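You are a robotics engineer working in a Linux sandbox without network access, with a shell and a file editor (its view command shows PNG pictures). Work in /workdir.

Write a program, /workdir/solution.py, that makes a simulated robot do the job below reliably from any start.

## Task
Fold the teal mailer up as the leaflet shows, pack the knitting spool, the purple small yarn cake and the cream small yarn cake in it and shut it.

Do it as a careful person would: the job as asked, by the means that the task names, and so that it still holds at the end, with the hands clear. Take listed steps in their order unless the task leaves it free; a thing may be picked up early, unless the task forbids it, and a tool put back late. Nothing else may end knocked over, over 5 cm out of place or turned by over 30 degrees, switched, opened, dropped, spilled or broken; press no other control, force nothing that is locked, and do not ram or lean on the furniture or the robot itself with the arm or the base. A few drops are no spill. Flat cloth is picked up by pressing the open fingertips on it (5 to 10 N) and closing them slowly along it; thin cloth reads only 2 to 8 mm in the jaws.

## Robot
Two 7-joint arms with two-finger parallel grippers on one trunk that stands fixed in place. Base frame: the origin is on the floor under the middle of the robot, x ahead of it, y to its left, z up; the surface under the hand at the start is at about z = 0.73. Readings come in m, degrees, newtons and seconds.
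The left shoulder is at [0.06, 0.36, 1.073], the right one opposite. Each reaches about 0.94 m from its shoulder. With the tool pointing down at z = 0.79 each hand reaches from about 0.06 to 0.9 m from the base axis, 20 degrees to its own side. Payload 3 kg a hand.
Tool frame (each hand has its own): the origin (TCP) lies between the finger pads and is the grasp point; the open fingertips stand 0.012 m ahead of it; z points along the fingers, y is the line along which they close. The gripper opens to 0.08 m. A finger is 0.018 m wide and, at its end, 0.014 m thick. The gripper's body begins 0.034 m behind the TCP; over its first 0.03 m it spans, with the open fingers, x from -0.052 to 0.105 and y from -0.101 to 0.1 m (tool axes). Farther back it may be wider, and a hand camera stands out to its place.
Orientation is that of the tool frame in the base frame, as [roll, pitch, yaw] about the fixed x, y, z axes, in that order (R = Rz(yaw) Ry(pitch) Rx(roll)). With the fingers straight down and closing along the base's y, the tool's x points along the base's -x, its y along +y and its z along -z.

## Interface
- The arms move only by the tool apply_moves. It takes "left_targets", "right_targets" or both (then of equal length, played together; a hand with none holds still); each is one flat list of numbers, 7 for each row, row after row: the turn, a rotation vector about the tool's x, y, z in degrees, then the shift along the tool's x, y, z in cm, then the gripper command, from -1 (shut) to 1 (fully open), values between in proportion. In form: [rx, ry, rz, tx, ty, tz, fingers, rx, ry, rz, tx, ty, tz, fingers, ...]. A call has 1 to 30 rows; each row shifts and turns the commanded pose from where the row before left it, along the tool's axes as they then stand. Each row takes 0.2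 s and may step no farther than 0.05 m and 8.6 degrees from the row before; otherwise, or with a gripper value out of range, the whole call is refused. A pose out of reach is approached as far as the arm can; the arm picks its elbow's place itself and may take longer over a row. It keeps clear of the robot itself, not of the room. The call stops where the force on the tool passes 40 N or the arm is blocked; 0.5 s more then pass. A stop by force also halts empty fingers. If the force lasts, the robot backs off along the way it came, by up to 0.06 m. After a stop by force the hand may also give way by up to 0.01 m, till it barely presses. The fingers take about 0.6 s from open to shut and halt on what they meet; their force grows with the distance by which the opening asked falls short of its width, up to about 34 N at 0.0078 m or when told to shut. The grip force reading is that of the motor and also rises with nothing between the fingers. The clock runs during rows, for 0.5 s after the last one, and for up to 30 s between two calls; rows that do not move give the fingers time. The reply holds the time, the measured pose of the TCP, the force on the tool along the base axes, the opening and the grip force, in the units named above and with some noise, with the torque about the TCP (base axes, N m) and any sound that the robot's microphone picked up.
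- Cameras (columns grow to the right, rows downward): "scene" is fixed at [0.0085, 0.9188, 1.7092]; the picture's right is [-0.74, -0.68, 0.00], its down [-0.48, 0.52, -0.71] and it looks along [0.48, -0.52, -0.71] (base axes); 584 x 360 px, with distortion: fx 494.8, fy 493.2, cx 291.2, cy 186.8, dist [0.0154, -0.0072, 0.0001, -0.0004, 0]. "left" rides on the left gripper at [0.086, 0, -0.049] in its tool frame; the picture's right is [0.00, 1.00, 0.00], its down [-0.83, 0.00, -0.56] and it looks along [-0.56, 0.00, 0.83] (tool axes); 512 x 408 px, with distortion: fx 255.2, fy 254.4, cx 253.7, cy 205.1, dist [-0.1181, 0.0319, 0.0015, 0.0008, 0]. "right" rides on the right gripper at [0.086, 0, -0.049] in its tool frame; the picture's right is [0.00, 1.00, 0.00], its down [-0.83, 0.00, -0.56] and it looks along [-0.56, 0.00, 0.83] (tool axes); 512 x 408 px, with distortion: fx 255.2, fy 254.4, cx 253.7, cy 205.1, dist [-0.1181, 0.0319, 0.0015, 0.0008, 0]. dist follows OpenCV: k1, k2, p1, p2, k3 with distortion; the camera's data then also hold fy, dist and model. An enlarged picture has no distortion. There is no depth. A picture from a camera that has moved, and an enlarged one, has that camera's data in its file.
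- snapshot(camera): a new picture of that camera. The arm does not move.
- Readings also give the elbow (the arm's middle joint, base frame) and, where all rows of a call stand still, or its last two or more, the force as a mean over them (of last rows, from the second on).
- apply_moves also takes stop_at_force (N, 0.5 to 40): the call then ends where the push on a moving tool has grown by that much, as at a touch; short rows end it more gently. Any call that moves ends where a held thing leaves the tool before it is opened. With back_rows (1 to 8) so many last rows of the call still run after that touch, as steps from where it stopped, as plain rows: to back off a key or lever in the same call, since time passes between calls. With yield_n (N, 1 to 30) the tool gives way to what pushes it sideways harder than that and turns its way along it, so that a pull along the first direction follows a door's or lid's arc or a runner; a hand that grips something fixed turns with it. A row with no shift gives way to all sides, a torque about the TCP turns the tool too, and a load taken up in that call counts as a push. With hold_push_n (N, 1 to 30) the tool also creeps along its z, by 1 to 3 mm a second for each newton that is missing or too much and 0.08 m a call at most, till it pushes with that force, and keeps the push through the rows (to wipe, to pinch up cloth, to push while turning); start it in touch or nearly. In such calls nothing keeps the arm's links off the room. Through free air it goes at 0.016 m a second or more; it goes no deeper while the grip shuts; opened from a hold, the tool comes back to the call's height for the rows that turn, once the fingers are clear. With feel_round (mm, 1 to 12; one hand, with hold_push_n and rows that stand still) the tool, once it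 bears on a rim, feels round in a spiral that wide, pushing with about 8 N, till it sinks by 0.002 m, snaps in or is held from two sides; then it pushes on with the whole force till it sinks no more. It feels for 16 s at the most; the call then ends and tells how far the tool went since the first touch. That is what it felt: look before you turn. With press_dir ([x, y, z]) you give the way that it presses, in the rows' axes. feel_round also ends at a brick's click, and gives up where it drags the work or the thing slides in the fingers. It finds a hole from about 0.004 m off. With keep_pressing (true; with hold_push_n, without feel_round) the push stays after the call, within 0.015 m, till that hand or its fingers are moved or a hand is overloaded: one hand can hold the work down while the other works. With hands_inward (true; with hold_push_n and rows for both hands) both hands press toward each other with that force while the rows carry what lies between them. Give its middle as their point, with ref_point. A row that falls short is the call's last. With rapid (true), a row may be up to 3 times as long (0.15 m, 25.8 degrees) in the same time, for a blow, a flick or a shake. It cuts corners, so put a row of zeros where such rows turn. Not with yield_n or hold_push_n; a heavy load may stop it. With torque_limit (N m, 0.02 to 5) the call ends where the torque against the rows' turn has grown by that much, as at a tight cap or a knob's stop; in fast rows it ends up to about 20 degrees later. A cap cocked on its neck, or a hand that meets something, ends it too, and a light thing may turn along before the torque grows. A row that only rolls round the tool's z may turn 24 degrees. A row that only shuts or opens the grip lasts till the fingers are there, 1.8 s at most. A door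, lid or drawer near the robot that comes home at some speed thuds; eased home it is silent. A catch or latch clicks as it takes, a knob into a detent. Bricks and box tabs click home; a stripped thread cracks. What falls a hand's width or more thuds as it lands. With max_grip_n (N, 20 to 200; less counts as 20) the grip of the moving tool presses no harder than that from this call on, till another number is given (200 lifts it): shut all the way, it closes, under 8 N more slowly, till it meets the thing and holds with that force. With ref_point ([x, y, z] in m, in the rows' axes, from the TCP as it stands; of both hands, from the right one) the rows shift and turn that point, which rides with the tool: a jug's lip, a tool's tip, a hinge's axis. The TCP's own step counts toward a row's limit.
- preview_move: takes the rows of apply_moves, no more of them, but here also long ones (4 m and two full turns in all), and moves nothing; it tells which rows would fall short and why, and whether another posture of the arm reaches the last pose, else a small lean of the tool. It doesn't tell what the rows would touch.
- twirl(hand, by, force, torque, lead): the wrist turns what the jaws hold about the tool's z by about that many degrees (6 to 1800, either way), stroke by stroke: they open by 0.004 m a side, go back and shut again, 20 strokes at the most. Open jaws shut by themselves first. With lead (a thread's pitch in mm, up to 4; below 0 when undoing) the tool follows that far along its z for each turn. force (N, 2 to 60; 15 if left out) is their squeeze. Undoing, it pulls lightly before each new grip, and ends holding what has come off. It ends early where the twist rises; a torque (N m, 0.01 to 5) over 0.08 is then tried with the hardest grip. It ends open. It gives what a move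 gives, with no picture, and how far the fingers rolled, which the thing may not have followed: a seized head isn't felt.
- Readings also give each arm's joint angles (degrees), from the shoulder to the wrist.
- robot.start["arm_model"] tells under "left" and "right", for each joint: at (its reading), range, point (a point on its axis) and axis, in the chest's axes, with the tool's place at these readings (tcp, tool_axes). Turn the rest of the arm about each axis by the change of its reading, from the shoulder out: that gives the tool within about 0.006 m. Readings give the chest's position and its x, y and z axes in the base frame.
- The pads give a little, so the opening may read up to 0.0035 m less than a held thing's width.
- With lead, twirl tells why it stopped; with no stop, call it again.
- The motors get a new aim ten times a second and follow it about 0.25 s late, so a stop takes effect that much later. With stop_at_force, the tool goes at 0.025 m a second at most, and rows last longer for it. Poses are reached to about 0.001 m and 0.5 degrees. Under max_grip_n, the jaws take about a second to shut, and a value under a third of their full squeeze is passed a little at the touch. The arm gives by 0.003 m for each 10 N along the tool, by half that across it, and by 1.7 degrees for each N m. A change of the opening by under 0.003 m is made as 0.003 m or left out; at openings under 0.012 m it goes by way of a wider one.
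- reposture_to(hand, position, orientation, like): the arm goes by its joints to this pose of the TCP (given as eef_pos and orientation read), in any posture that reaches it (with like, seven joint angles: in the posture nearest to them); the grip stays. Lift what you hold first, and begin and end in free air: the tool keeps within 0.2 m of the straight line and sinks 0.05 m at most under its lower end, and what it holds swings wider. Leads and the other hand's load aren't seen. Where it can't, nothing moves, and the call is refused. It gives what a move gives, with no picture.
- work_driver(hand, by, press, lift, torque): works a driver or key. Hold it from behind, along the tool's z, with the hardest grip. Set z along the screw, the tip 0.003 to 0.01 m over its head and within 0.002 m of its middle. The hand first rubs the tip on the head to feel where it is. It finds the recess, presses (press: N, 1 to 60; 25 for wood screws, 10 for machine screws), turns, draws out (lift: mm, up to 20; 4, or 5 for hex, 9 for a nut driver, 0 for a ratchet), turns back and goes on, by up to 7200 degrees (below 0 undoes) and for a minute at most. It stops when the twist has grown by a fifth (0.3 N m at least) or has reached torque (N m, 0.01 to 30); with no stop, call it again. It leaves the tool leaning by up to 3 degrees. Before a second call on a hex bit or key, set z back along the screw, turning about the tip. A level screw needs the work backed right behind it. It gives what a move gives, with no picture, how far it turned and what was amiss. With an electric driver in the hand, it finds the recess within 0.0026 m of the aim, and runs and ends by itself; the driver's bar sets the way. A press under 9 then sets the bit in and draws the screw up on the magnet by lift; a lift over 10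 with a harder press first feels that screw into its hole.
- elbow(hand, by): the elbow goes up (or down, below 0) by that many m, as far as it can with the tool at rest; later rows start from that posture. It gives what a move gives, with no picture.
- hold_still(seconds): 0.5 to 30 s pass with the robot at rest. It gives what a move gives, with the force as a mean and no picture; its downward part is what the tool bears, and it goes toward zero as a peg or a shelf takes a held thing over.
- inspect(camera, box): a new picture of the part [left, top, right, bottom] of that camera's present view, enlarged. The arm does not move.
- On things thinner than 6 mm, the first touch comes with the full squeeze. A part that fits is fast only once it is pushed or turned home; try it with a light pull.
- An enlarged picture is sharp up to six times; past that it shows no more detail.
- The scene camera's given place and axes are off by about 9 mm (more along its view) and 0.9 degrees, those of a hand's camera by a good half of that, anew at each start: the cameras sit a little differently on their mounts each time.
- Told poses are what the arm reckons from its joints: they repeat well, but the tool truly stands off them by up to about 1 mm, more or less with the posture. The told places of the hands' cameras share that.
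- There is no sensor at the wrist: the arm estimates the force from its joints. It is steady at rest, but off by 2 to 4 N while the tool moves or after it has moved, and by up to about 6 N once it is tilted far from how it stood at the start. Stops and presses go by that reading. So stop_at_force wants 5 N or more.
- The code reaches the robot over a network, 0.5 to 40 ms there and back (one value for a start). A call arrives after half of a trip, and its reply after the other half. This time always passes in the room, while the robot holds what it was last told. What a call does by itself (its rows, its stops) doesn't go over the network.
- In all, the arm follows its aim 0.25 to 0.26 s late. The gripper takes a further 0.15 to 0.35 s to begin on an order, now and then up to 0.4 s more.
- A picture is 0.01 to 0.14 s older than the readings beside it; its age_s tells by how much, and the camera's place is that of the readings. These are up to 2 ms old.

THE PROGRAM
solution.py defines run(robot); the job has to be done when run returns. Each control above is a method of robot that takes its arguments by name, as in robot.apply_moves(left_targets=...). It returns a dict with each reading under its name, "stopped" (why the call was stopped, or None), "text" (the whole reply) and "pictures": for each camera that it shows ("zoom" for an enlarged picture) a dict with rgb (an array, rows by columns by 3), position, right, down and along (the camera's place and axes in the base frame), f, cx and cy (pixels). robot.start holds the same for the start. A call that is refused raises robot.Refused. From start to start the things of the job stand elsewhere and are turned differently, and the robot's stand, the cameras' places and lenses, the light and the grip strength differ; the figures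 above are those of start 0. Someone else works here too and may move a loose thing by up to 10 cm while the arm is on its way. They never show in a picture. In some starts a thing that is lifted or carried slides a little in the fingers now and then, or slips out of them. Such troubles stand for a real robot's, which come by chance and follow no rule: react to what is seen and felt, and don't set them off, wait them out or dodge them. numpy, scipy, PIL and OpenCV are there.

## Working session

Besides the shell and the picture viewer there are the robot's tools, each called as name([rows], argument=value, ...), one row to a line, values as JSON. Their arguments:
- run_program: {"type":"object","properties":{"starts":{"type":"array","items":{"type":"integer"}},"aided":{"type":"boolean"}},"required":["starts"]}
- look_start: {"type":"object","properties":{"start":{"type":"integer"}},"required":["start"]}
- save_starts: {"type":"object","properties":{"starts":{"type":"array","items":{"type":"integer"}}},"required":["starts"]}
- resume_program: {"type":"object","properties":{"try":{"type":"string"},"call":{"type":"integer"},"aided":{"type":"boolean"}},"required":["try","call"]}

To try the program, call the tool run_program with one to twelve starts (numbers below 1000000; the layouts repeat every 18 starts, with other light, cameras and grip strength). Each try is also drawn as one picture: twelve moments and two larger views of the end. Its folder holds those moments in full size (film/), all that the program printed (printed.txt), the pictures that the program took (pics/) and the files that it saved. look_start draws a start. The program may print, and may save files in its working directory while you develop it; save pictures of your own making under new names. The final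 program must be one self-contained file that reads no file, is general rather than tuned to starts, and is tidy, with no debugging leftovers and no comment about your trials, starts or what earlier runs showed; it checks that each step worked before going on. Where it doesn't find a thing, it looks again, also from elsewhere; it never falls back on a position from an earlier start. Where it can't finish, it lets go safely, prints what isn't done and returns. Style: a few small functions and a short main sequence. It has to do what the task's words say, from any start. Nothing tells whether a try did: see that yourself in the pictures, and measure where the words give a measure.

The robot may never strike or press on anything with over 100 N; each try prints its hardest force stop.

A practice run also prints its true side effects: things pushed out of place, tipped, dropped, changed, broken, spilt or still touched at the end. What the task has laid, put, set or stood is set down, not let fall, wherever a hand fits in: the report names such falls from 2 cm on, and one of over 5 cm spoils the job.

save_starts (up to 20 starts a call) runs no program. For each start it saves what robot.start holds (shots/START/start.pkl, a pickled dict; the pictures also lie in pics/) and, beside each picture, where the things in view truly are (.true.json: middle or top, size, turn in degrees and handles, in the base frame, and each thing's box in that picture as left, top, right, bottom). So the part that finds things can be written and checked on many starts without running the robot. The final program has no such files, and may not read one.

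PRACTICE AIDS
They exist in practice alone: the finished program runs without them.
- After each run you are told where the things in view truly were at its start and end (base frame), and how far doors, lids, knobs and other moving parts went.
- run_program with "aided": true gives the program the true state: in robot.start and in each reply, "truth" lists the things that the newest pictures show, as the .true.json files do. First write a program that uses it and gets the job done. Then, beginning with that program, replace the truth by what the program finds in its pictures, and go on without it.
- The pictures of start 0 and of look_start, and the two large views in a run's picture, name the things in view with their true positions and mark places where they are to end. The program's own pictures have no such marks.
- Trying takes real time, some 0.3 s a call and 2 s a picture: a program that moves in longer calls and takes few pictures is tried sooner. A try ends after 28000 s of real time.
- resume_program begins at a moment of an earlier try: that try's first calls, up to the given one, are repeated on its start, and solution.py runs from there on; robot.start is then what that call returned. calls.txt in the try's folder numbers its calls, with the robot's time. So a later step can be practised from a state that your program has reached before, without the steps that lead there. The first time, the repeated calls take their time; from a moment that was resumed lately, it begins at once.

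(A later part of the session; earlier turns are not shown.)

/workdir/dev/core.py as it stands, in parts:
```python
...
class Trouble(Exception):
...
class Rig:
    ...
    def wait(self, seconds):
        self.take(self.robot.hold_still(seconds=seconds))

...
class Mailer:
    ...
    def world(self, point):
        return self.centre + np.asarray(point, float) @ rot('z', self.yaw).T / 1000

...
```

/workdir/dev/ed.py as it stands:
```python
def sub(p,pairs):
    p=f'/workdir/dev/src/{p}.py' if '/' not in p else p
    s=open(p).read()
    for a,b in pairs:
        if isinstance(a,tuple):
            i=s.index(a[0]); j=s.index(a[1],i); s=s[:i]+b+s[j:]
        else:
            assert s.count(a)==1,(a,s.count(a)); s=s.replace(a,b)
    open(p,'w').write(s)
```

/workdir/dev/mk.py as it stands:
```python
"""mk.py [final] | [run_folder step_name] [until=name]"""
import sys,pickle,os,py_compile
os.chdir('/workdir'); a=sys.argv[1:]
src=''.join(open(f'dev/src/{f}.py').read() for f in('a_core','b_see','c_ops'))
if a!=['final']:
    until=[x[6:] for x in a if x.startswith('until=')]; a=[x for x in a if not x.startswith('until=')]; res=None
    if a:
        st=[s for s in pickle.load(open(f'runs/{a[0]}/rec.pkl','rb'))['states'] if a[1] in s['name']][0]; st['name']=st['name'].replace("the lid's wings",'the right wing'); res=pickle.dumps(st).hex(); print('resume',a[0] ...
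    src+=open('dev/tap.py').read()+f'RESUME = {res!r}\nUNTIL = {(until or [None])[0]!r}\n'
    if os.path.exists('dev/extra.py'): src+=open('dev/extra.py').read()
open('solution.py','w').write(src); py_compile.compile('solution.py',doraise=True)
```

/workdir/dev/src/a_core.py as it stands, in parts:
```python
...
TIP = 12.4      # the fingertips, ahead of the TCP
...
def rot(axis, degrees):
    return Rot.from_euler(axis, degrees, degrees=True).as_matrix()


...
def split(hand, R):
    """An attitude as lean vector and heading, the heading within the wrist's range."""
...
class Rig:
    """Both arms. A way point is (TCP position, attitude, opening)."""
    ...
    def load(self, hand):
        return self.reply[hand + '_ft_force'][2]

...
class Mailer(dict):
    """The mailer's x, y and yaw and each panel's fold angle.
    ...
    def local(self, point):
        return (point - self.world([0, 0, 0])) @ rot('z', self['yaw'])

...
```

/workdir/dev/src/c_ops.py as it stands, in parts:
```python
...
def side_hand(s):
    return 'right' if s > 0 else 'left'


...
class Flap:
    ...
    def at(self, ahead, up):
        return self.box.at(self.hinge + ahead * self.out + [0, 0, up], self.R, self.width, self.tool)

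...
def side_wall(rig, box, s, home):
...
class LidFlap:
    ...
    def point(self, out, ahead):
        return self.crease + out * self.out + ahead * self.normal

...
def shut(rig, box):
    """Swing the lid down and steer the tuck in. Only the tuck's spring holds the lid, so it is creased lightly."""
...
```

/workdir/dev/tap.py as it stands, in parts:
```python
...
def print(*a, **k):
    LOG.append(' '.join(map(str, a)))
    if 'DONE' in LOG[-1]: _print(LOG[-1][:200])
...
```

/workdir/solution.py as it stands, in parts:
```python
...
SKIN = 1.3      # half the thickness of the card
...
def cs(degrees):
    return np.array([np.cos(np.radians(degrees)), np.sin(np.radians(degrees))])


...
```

```bash
cd /workdir; python dev/odd.py 094; grep -h "Rfe\|lid=" runs/094*/log.txt | cut -c1-140; cat > dev/prs.py <<'E'
import pickle,glob,sys
exec(open('/workdir/dev/src/a_core.py').read())
np.set_printoptions(precision=1,suppress=True,linewidth=200)
for h in ('right','left'):
  for f in sorted(glob.glob(f'/workdir/runs/{sys.argv[1]}*/rec.pkl')):
    R=pickle.load(open(f,'rb')); C=[c for c in R['calls'] if c['by']=='prise' and c['hands']==[h]]
    for k in range(0,len(C)-4,5):
        out=h[0]+' '+f.split('/')[-2]
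        for c in C[k+1:k+4]:
            B=Mailer(c['box']); M=rot('z',B['yaw']); r=c['reply']; p=1000*np.array(r[h+'_eef_pos']); Q=rot('xyz',r[h+'_orientation'])
            out+=f" vz{B.local(p+TIP*Q[:,2])[1:]} F{(np.array(r[h+'_ft_force'])@M)[1:]}"
        print(out, round(B['x']))
E
python dev/prs.py 094
```

```text
094_start50 the lid's crease
     front wall: 8 looks  
094_start55 the lid's crease
     front wall: 4 looks ! 50  10 (left hand):  at 40 N  
094_start57 the lid's crease
     front wall: 8 looks ! 33  19 (left hand):  at 40 N  
094_start60 the lid's crease
     front wall: 6 looks  
094_start86 the lid's crease
     front wall: 8 looks ! 93  5 (left hand):  at 40 N  
  look c140 t191 q0.97 at 487,174,-49.7 err [-0.4  0.4] -0.2 front=85/85 Rfe=-7/-8 Lfe=-7/nan
  look c162 t226 q0.96 at 490,175,-49.2 err [-0.3  0.6] 0.3 lid=14/14
  look c59 t74 q0.97 at 550,176,-45.5 err [-0.3  0.3] -0.1 front=0/0 Rfe=-0/0 Lfe=-1/nan
  look c84 t122 q0.99 at 549,175,-44.5 err [-0.6  0.5] 0.1 front=86/85 Rfe=-9/-10 Lfe=-9/nan
  look c123 t176 q0.98 at 547,180,-49.5 err [-0.6  0.8] -0.1 lid=14/14
  look c40 t49 q0.96 at 482,174,-92.7 err [-0.6  0.1] -0.4 front=-1/nan Rfe=0/0 Lfe=-0/0
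  look c139 t190 q0.95 at 480,172,-49.0 err [-1.2  1.1] -0.4 front=86/86 Rfe=-10/-10 Lfe=-8/nan
  look c161 t224 q0.92 at 483,172,-48.8 err [-0.1  0.6] -0.2 lid=14/14
  look c110 t154 q0.94 at 483,175,-47.8 err [-0.2  0.9] 0.0 front=85/85 Rfe=-9/-9 Lfe=-8/nan
  look c132 t188 q0.94 at 486,176,-47.6 err [-0.7  0.6] -0.2 lid=14/14
  look c100 t126 q0.93 at 475,172,-49.9 err [-0.1  0.3] 0.0 front=0/0 Rfe=-1/0 Lfe=-2/nan
  look c139 t189 q0.93 at 485,174,-48.9 err [-0.5  0.5] -0.2 front=85/85 Rfe=-8/-9 Lfe=-8/nan
  look c161 t223 q0.91 at 489,175,-48.5 err [-0.  -0.4] 0.2 lid=14/14
r 094_start50 vz[-174.3   -0.2] F[-2.9  4. ] vz[-163.3    0.1] F[-10.9   4. ] vz[-129.7   49.4] F[-10.4   8.6] 488
r 094_start55 vz[-173.2   -0.3] F[-1.2  3.2] vz[-164.3    0.1] F[-0.9  1.6] vz[-176.1    7.4] F[-0.9  0.5] 550
r 094_start57 vz[-172.9    0.2] F[-1.3  0.7] vz[-164.6    0.1] F[-16.3   7.1] vz[-129.2   50.1] F[-9.2  9.4] 481
r 094_start60 vz[-172.8   -0.5] F[-4.9  4.4] vz[-162.9   -0.2] F[-15.5   4.2] vz[-129.3   49.4] F[-10.2   9. ] 483
r 094_start86 vz[-172.7   -0.2] F[-1.   3.3] vz[-163.8   -0.1] F[-12.6   4.9] vz[-129.8   49.4] F[-8.4  7.9] 485
l 094_start50 vz[292.   -0.3] F[-1.1  2.3] vz[284.5   0. ] F[16.1  0.3] vz[239.9 110.1] F[12.6  8. ] 487
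l 094_start55 vz[292.1   0. ] F[0.4 1.5] vz[285.7   0. ] F[16.3  0.7] vz[240.2 110.5] F[11.3  9.9] 543
l 094_start57 vz[291.7  -0.3] F[-4.3  7.5] vz[285.5   0.5] F[15.   0.4] vz[239.5 111.1] F[11.6  9.2] 480
l 094_start60 vz[291.6  -0.2] F[ 0.7 -0.2] vz[285.5   0. ] F[16.8 -0.8] vz[240.  110.2] F[11.7  6.9] 483
l 094_start86 vz[292.5  -0.3] F[ 0.8 -0.1] vz[285.1   0.9] F[16.5 -0.1] vz[240.1 110.3] F[11.6  6.7] 485
```

```bash
cd /workdir; cat > dev/extra.py <<'E'

DROPS = {'packing the knitting spool': 150, 'packing the purple yarn cake': -10, 'packing the cream yarn cake': 145}
_mv = Rig.move
def mv(rig, *a, **k):
    if k.get('step') == 35 and DEV['step'] in DROPS:
        u, way = DROPS.pop(DEV['step']), k['right']
        p = DEV['box'].local(way[1][0]); p[0] = u
        _mv(rig, step=35, right=[way[0], way[1], (DEV['box'].world(p), way[1][1], way[1][2])])
        _mv(rig, loose=3, right=[(*rig.aim['right'][:2], 70)] * 4)
        rig.wait(1)
        raise Trouble('emulated drop')
    return _mv(rig, *a, **k)
Rig.move = mv
E
python dev/mk.py 092_start77 "knitting" "until=the right wing"
```

```text
resume 092_start77 call 305 packing the knitting spool
```

resume_program(try="092_start77", call=305, aided=true)

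```text
start 77: the program ran to its end; ended at 755 s after 203 calls; force stops 0; side effects: none; picture: runs/095_start77/film.png
truly, at the start (base frame, m): teal mailer middle [0.573, 0.131, 0.731], turned -84.0 degrees; knitting spool middle [0.518, -0.199, 0.751], turned -108.0 degrees; teal mailer inside top [0.577, 0.131, 0.733], turned -84.0 degrees; small yarn cake middle [0.593, -0.235, 0.753], turned 72.0 degrees; small yarn cake middle [0.681, -0.238, 0.753], turned 112.0 degrees; wooden tray middle [0.597, -0.224, 0.737], turned -108.0 degrees; teal mailer back wall middle [0.657, 0.14, 0.731], turned to -0.0 degrees (shut 90.0, open 0.0); teal mailer left back ear middle [0.644, 0.254, 0.731], turned to 0.0 degrees (shut 90.0, open 0.0); teal mailer right inner wall middle [0.592, -0.05, 0.731], turned to 0.0 degrees (shut 90.0, open 0.0); teal mailer left outer wall middle [0.561, 0.251, 0.731], turned to -0.0 degrees (shut 90.0, open 0.0); teal mailer lid middle [0.739, 0.148, 0.731], turned to -0.0 degrees (shut 90.0, open 0.0); teal mailer left lid wing middle [0.73, 0.25, 0.731], turned to 0.0 degrees (shut 90.0, open 0.0); teal mailer left wall top middle [0.558, 0.282, 0.731], turned to 0.0 degrees (shut 90.0, open 0.0); teal mailer front wall middle [0.49, 0.122, 0.731], turned to 0.0 degrees (shut 90.0, open 0.0); teal mailer right back ear middle [0.667, 0.025, 0.731], turned to 0.0 degrees (shut 90.0, open 0.0); teal mailer right wall top middle [0.589, -0.02, 0.731], turned to 0.0 degrees (shut 90.0, open 0.0)
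truly, at the end (base frame, m): teal mailer middle [0.587, 0.172, 0.731], turned -78.0 degrees; knitting spool middle [0.6, 0.116, 0.75], turned -167.0 degrees; teal mailer inside top [0.591, 0.173, 0.733], turned -78.0 degrees; small yarn cake middle [0.599, 0.222, 0.752], turned 69.0 degrees; small yarn cake middle [0.571, 0.174, 0.752], turned 90.0 degrees; teal mailer left lid wing middle [0.626, 0.285, 0.842], turned to 0.0 degrees (shut 90.0, open 0.0); teal mailer tuck flap middle [0.657, 0.187, 0.919], turned to -1.3 degrees (shut 90.0, open 0.0); teal mailer right lid wing middle [0.646, 0.1, 0.844], turned to 87.6 degrees (shut 90.0, open 0.0); teal mailer lid middle [0.648, 0.186, 0.841], turned to -6.3 degrees (shut 90.0, open 0.0); teal mailer right wall top middle [0.607, 0.084, 0.787], turned to 86.7 degrees (shut 90.0, open 0.0); teal mailer left wall top middle [0.568, 0.26, 0.787], turned to 87.3 degrees (shut 90.0, open 0.0); teal mailer right outer wall middle [0.608, 0.081, 0.759], turned to 89.5 degrees (shut 90.0, open 0.0); teal mailer right inner wall middle [0.606, 0.088, 0.76], turned to 92.5 degrees (shut 90.0, open 0.0); teal mailer right front ear middle [0.576, 0.077, 0.758], turned to 89.5 degrees (shut 90.0, open 0.0); teal mailer left outer wall middle [0.567, 0.263, 0.759], turned to 89.5 degrees (shut 90.0, open 0.0); teal mailer left inner wall middle [0.569, 0.257, 0.76], turned to 92.0 degrees (shut 90.0, open 0.0)
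truly, parts that move: teal mailer back wall turns from 90 (shut) to 0 (open) degrees: -0 at the start, -0.1 to 144 on the way, 89.8 at the end; teal mailer left back ear turns from 90 (shut) to 0 (open) degrees: 0 at the start, -17.8 to 142.9 on the way, 89.5 at the end; teal mailer right inner wall turns from 90 (shut) to 0 (open) degrees: 0 at the start, 0 to 119.9 on the way, 92.5 at the end; teal mailer left outer wall turns from 90 (shut) to 0 (open) degrees: -0 at the start, -0 to 90.4 on the way, 89.5 at the end; teal mailer lid turns from 90 (shut) to 0 (open) degrees: -0 at the start, -38.1 to 59.5 on the way, -6.3 at the end; teal mailer left lid wing turns from 90 (shut) to 0 (open) degrees: 0 at the start, 0 to 0 on the way, 0 at the end; teal mailer left wall top turns from 90 (shut) to 0 (open) degrees: 0 at the start, 0 to 98.3 on the way, 87.3 at the end; teal mailer front wall turns from 90 (shut) to 0 (open) degrees: 0 at the start, 0 to 143.4 on the way, 89.8 at the end
```

```bash
cd /workdir; cat runs/095*/log.txt | cut -c1-200
```

```text
packing the knitting spool
  look c322 t487 q0.90 at 586,171,-77.7 err [ 0. -0.] 0.2 front=92/nan
  seek [ 520.8 -197.9] err [2.8 1.1] 0 z 0.751 tilt 0
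  holding 33.3 26.0
  holding 70.3 0.1
    back off: emulated drop
  look c341 t514 q0.87 at 586,171,-77.8 err [ 0.3 -0.4] 0.1 
  packed? 0.0 0.0
  seek [615.7 -18.1] err [ 0.7 -0.1] 1 z 0.747 tilt 135
  holding 33.3 26.1
  look c363 t545 q0.85 at 586,170,-77.8 err [ 0.8 -0.3] 0.1  (57, 1, 20, 90, 135)
  packed? 1.0 0.84
packing the purple yarn cake
  seek [ 593 -235] err [0. 0.] None z 0.753 tilt 0
    ! 371 stopped in row 6 (right hand): the held thing left the tool; the commanded pose is now the measured one
  holding 40.7 5.5
  holding 69.6 0.1
    back off: emulated drop
  look c383 t574 q0.85 at 586,170,-77.8 err [ 0.7 -0.6] 0.1  (-9, -15, 22, 'c', 0) (57, 1, 20, 90, 135)
  packed? 0.03 0.0
  look c397 t592 q0.87 at 586,170,-77.7 err [ 1. -0.] 0.2  (-9, -15, 22, 'c', 0) (57, 1, 20, 90, 135)
  seek [568.4 177.1] None
    ! 401 stopped in row 6 (right hand): the held thing left the tool; the commanded pose is now the measured one
    ! 403 stopped in row 3 (right hand): the held thing left the tool; the commanded pose is now the measured one
  holding 39.6 0.1
    back off: the purple yarn cake is not between the fingers
  look c411 t610 q0.87 at 586,171,-77.7 err [ 0.4 -0.2] 0.2  (-10, -15, 22, 'c', 0) (57, 1, 20, 90, 135)
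  packed? 0.0 0.0
  look c425 t624 q0.87 at 586,171,-77.8 err [ 0.2 -0.2] 0.2  (-10, -15, 22, 'c', 0) (57, 1, 20, 90, 135)
  seek [569.  178.9] None
    ! 429 stopped in row 6 (right hand): the held thing left the tool; the commanded pose is now the measured one
    ! 430 stopped in row 1 (right hand): the held thing left the tool; the commanded pose is now the measured one
  holding 41.4 4.1
  look c445 t654 q0.86 at 586,171,-77.8 err [0.1 0.2] 0.1  (-46, 22, 22, 'c', 0) (57, 1, 20, 90, 135)
  packed? 1.0 1.0
packing the cream yarn cake
  seek [ 681 -235] err [0. 3.] None z 0.753 tilt 0
  holding 40.7 4.5
  holding 69.9 0.2
    back off: emulated drop
  look c464 t680 q0.85 at 586,171,-77.8 err [0.3 0.3] 0.1  (-46, 22, 22, 'c', 0) (57, 1, 20, 90, 135)
  packed? 0.0 0.0
  seek [601  24] err [-1. -3.] None z 0.749 tilt 0
  holding 41.1 4.9
  look c484 t709 q0.86 at 587,171,-77.8 err [ 0.6 -0.6] 0.1  (58, 0, 20, 90, 135) (-5, -15, 22, 'c', 0) (-45, 22, 22, 'c', 0)
  packed? 0.93 0.98
the right wing
  look c508 t755 q0.73 at 587,172,-77.8 err [-0.3 -0.1] -0.5 Rw=89/88 (-46, 23, 22, 'c', 0) (57, 0, 20, 90, 135) (-5, -15, 22, 'c', 0)
```

```bash
cd /workdir; rm -f dev/extra.py; rm -rf dev/src_095; cp -r dev/src dev/src_095; python dev/mk.py final; wc solution.py; grep -n -i "truth\|open(\|pickle\|debug\|start[0-9 ]\|trial\|TODO\|print(" solution.py; python -m pyflakes solution.py 2>/dev/null; awk 'length>135' solution.py | wc -l; sed -n '/^def prise(/,/^def hold_right_side/p' solution.py; sed -n '/^def look/,/^def side_hand/p' solution.py; sed -n '/^def holding/,/^def packed/p' solution.py
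```

```text
 1100  7094 52519 solution.py
327:                    trial = box.changed({name: box[name] + sign * step * (0.5 if name == 'yaw' else 1)})
328:                    score = cover(views, trial) if name in PLACE or -25 < trial[name] < STOP.get(name, 115) else best
330:                        box, best = trial, score
340:    start = np.r_[[box[name] for name in free], np.zeros(6 * len(cameras))]
630:    flap, start = Flap(box, 'right', (38, -56.5), -90, 54.5, 0, 80), box['front']
631:    if start < 22:
633:        start = 28
663:    rig.move(left=[way(start + 25, reach + 45, 80), way(start + 2, reach + 14, 80)])
963:    start = max(flap.angle, 21)
1097:        print('The mailer is folded, packed and shut.')
1099:        print(f'Not done, from this step on: {name} ({why}).')
4
def prise(rig, flap, angle, curl, below):
    """Lift a flat panel by the friction of a finger on its edge, so that it stays a little open.

    The arm yields up or down as it pushes; `below` makes up for that, so that the fingertip just skims the table."""
    hand, length, squeeze = flap.hand, flap.length, 5.5
    rig.move(**{hand: [flap.at(length + 11, 110), flap.at(length + 11, 6)]})
    rig.move(step=3, **{hand: flap.at(length + 8, -2.3)})
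    rig.move(step=1.5, **{hand: flap.at(length - squeeze, -below)})
    steps = np.linspace(0, angle, int(np.radians(angle) * length / 5) + 2)[1:]
    rig.move(step=8, **{hand: [flap.arc(a, squeeze + curl * a / angle) for a in steps]})
    rig.move(step=8, **{hand: [flap.arc(angle - 8, -2), flap.arc(angle - 15, -10), flap.arc(angle / 3, -20)]})


def front_wall(rig, box):
    hold_down(rig, box, 'left', (-30, 35), attitude(-90, 40, 90), (-8, 0, TIP))
    flap, start = Flap(box, 'right', (38, -56.5), -90, 54.5, 0, 80), box['front']
    if start < 22:
        prise(rig, flap, 70, 0, 0.9)
        start = 28
    else:
        rig.move(right=[flap.at(80, 110), flap.at(80, 30)])
    rig.move(right=flap.arc(start, -14, 9))
    rig.move(step=40, right=[flap.arc(a, 1.5, 9) for a in np.linspace(start, 132, 16)])
    rig.move(step=1, right=[flap.arc(a, 1.5, 9) for a in (138, 144, 149)])
    rig.wait(6)
    rig.move(step=40, right=[flap.arc(a, -3, 9) for a in range(142, 60, -10)] + [flap.at(45, 45), flap.at(80, 150)])


def prise_lid(rig, box):
    """The lid is too long to raise the back wall from flat, so its own crease is opened first."""
    flap = Flap(box, 'left', (-10, 111.5), 90, 158.5, 180, 0)
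    rig.move(left=flap.at(169, 150))
    hold_down(rig, box, 'right', (15, 82), attitude(60, 32, -120), (-8, 0, TIP), width=45)
    prise(rig, flap, 44, 2.5, 3.3)


def hold_right_side(rig, box):
def look(rig, box, *angles):
    """Bring the mailer's place and these angles up to date."""
    for swing, least in ((0, 0.66), (25, 0.62), (0, 0.55)):
        try:
            rig.go(**{h: station(box, h, swing) for h in HANDS})
        except Trouble:
            back_off(rig)
            continue
        views = [rig.view(h) for h in HANDS]
        seen, match = fit(views, box, angles)
        if match >= least:
            box.update(seen)
            return views
    raise Trouble('the mailer is not seen in the shape that it should have')


# ---------------------------------------------------------------- holding and sliding

def side_hand(s):
def holding(rig):
    return rig.width('right') > 20 and rig.reply['right_grasp_force'] > 1.5


def set_down(rig, thing, way):
    """Lower the thing till it stands, and open the jaws."""
    p, R, _ = way
    try:
        rig.move(step=5, stop_at_force=10, right=(p, R, thing.hold))
    except Trouble:
        if rig.pose('right')[0][2] > p[2] + 14:
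            raise
    rig.jaws('right', thing.width + 6)
    rig.lift('right', 62 - thing.height, step=20)


def pack(rig, box, thing, edge):
    """Take the thing, set it down in the box where the jaws have room, and push it on to its place."""
    rig.move(left=station(box, 'left', 0, 450))
    middle, pointing, others = seek(rig, box, thing, edge)
    R = grasp_attitude(box, thing, middle, pointing, others)
    grasp = np.append(middle, TABLE + thing.height) - TIP * R[:, 2]
    rig.move(right=[(grasp + [0, 0, z], R, thing.width + 16) for z in (90, 34)])
    rig.move(step=5, stop_at_force=10, right=(grasp, R, thing.width + 16))
    rig.jaws('right', thing.hold, 6)
    rig.lift('right', 75, step=25, loose=2)
    if not holding(rig):
        raise Trouble(f'{thing.name} is not between the fingers')
    heading = thing.turn - 90
    upright = attitude(heading, bearing((-R[2, 2], -R[2, 0])), heading)

    def way(u, z, width, v=thing.spot[1]):
        return box.at([u, v, z], upright, width)
    carried = [rig.aim['right']] + [way(u, 100, thing.hold, -15) for u in (220, thing.spot[0])] + [way(thing.spot[0], thing.height + 62, thing.hold)]
    try:
        rig.move(step=35, right=carried)
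        set_down(rig, thing, way(thing.spot[0], thing.height - 1, 0))
    except Trouble:
        if holding(rig):
            rig.move(step=35, right=carried[::-1])
            set_down(rig, thing, (grasp, R, 0))
        raise
    push = thing.end - thing.spot[0]
    if push:
        u, back = thing.spot[0] - np.sign(push) * (thing.width / 2 + FINGER), -8 * np.sign(push)
        rig.move(step=15, right=[way(u + back, 62, 0)] * 3 + [way(u + back, thing.height - 1, 0)])
        rig.move(step=5, right=[way(u + share * push, thing.height - 1, 0) for share in (1, 0.7)])
    rig.lift('right', 80)
    rig.move(right=way(120, 170, 80, -25))


def packed(box, thing, views):
```

View /workdir/runs/092_start86/film.png

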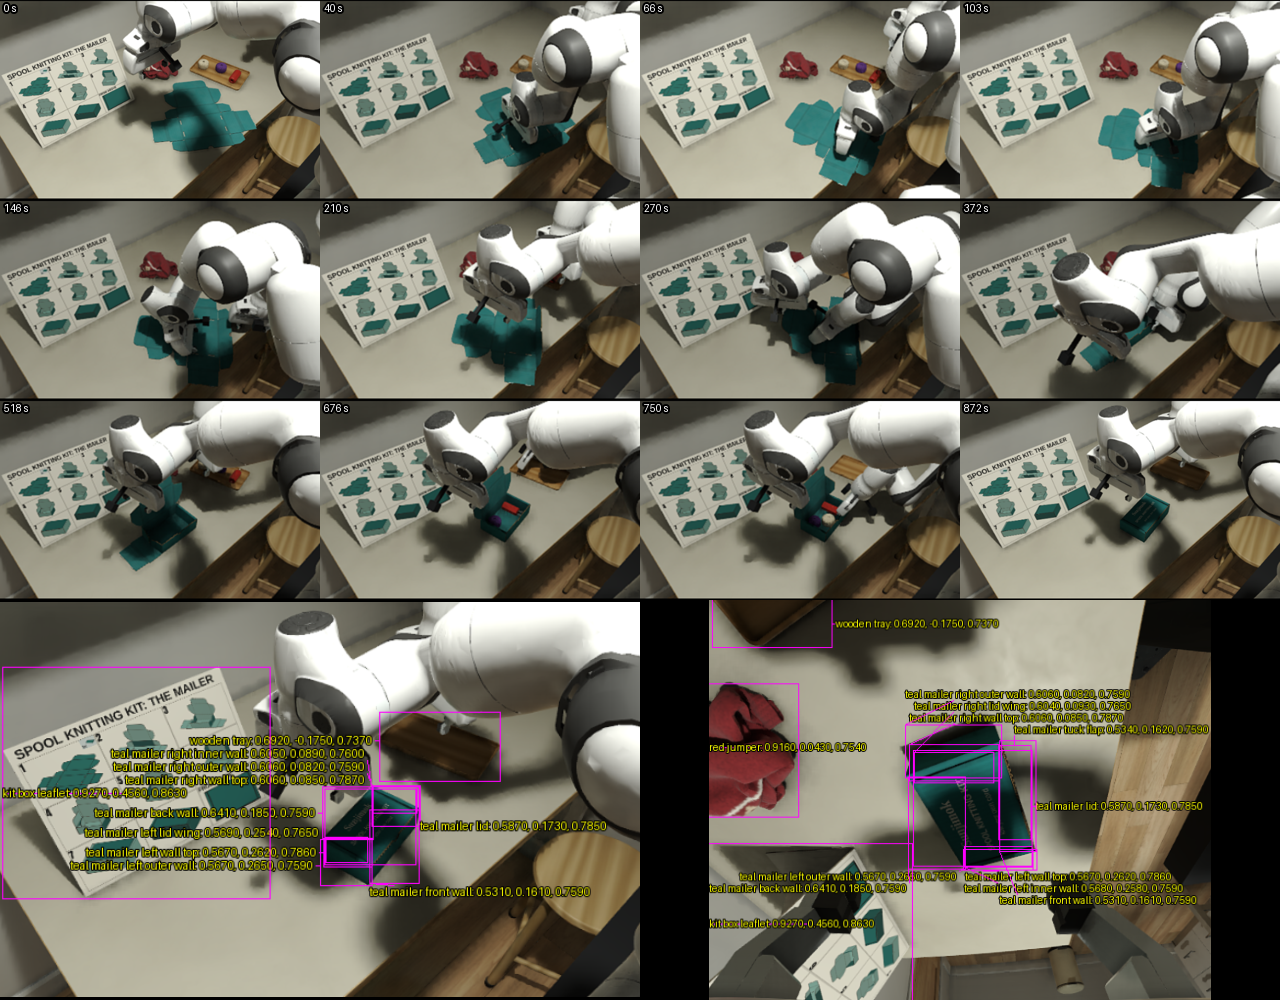

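```bash
cd /workdir; awk 'length>130 {print FILENAME": "FNR": "$0}' dev/src/*.py
```

```text
dev/src/c_ops.py: 296:         wide = [box.at([s * u, 0, z], attitude(-90, 22, 90 - 90 * s), 80, (0, -s * 40, TIP)) for u, z in ((150, 130), (140, 36), (97, 41))]
dev/src/c_ops.py: 446:     carried = [rig.aim['right']] + [way(u, 100, thing.hold, -15) for u in (220, thing.spot[0])] + [way(thing.spot[0], thing.height + 62, thing.hold)]
dev/src/c_ops.py: 505:         return self.box.at(self.point(out + SKIN * cs(angle)[1] - push, ahead), self.R, width, (self.lead, front * width / 2, TIP))
dev/src/c_ops.py: 634:         yield f'the {side_hand(s)} wall', place, lambda: side_wall(rig, box, s, home), {('outer', s): (89.6, 8)}, lambda _: rig.clicks >= home
dev/src/c_ops.py: 640:     yield 'shutting the lid', None, lambda: shut(rig, box), {'lid': (91, 40), 'tuck': (90, 130)}, lambda _: box['lid'] > 87.5 and box['tuck'] > 80
```

```bash
cd /workdir; cat > /tmp/e5.py <<'E'
exec(open('dev/ed.py').read())
sub('dev/src/c_ops.py',[
("80, (0, -s * 40, TIP)) for u, z in ((150, 130)","80, (0, -s * 40, TIP))\n                for u, z in ((150, 130)"),
("    carried = [rig.aim['right']] + [way(u, 100, thing.hold, -15) for u in (220, thing.spot[0])] + [way(thing.spot[0], thing.height + 62, thing.hold)]\n",
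 "    carried = [rig.aim['right'], way(220, 100, thing.hold, -15), way(thing.spot[0], 100, thing.hold, -15),\n               way(thing.spot[0], thing.height + 62, thing.hold)]\n"),
("        return self.box.at(self.point(out + SKIN * cs(angle)[1] - push, ahead), self.R, width, (self.lead, front * width / 2, TIP))",
 "        spot = self.point(out + SKIN * cs(angle)[1] - push, ahead)\n        return self.box.at(spot, self.R, width, (self.lead, front * width / 2, TIP))"),
("        yield f'the {side_hand(s)} wall', place, lambda: side_wall(rig, box, s, home), {('outer', s): (89.6, 8)}, lambda _: rig.clicks >= home",
 "        yield (f'the {side_hand(s)} wall', place, lambda: side_wall(rig, box, s, home),\n               {('outer', s): (89.6, 8)}, lambda _: rig.clicks >= home)"),
("    yield 'shutting the lid', None, lambda: shut(rig, box), {'lid': (91, 40), 'tuck': (90, 130)}, lambda _: box['lid'] > 87.5 and box['tuck'] > 80",
 "    yield ('shutting the lid', None, lambda: shut(rig, box),\n           {'lid': (91, 40), 'tuck': (90, 130)}, lambda _: box['lid'] > 87.5 and box['tuck'] > 80)"),
])
E
python /tmp/e5.py; python dev/mk.py final; cp solution.py dev/final_096.py; md5sum solution.py
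```

```text
d5007cfbcf8b2e0a5c6f44c61cb4587f  solution.py
```

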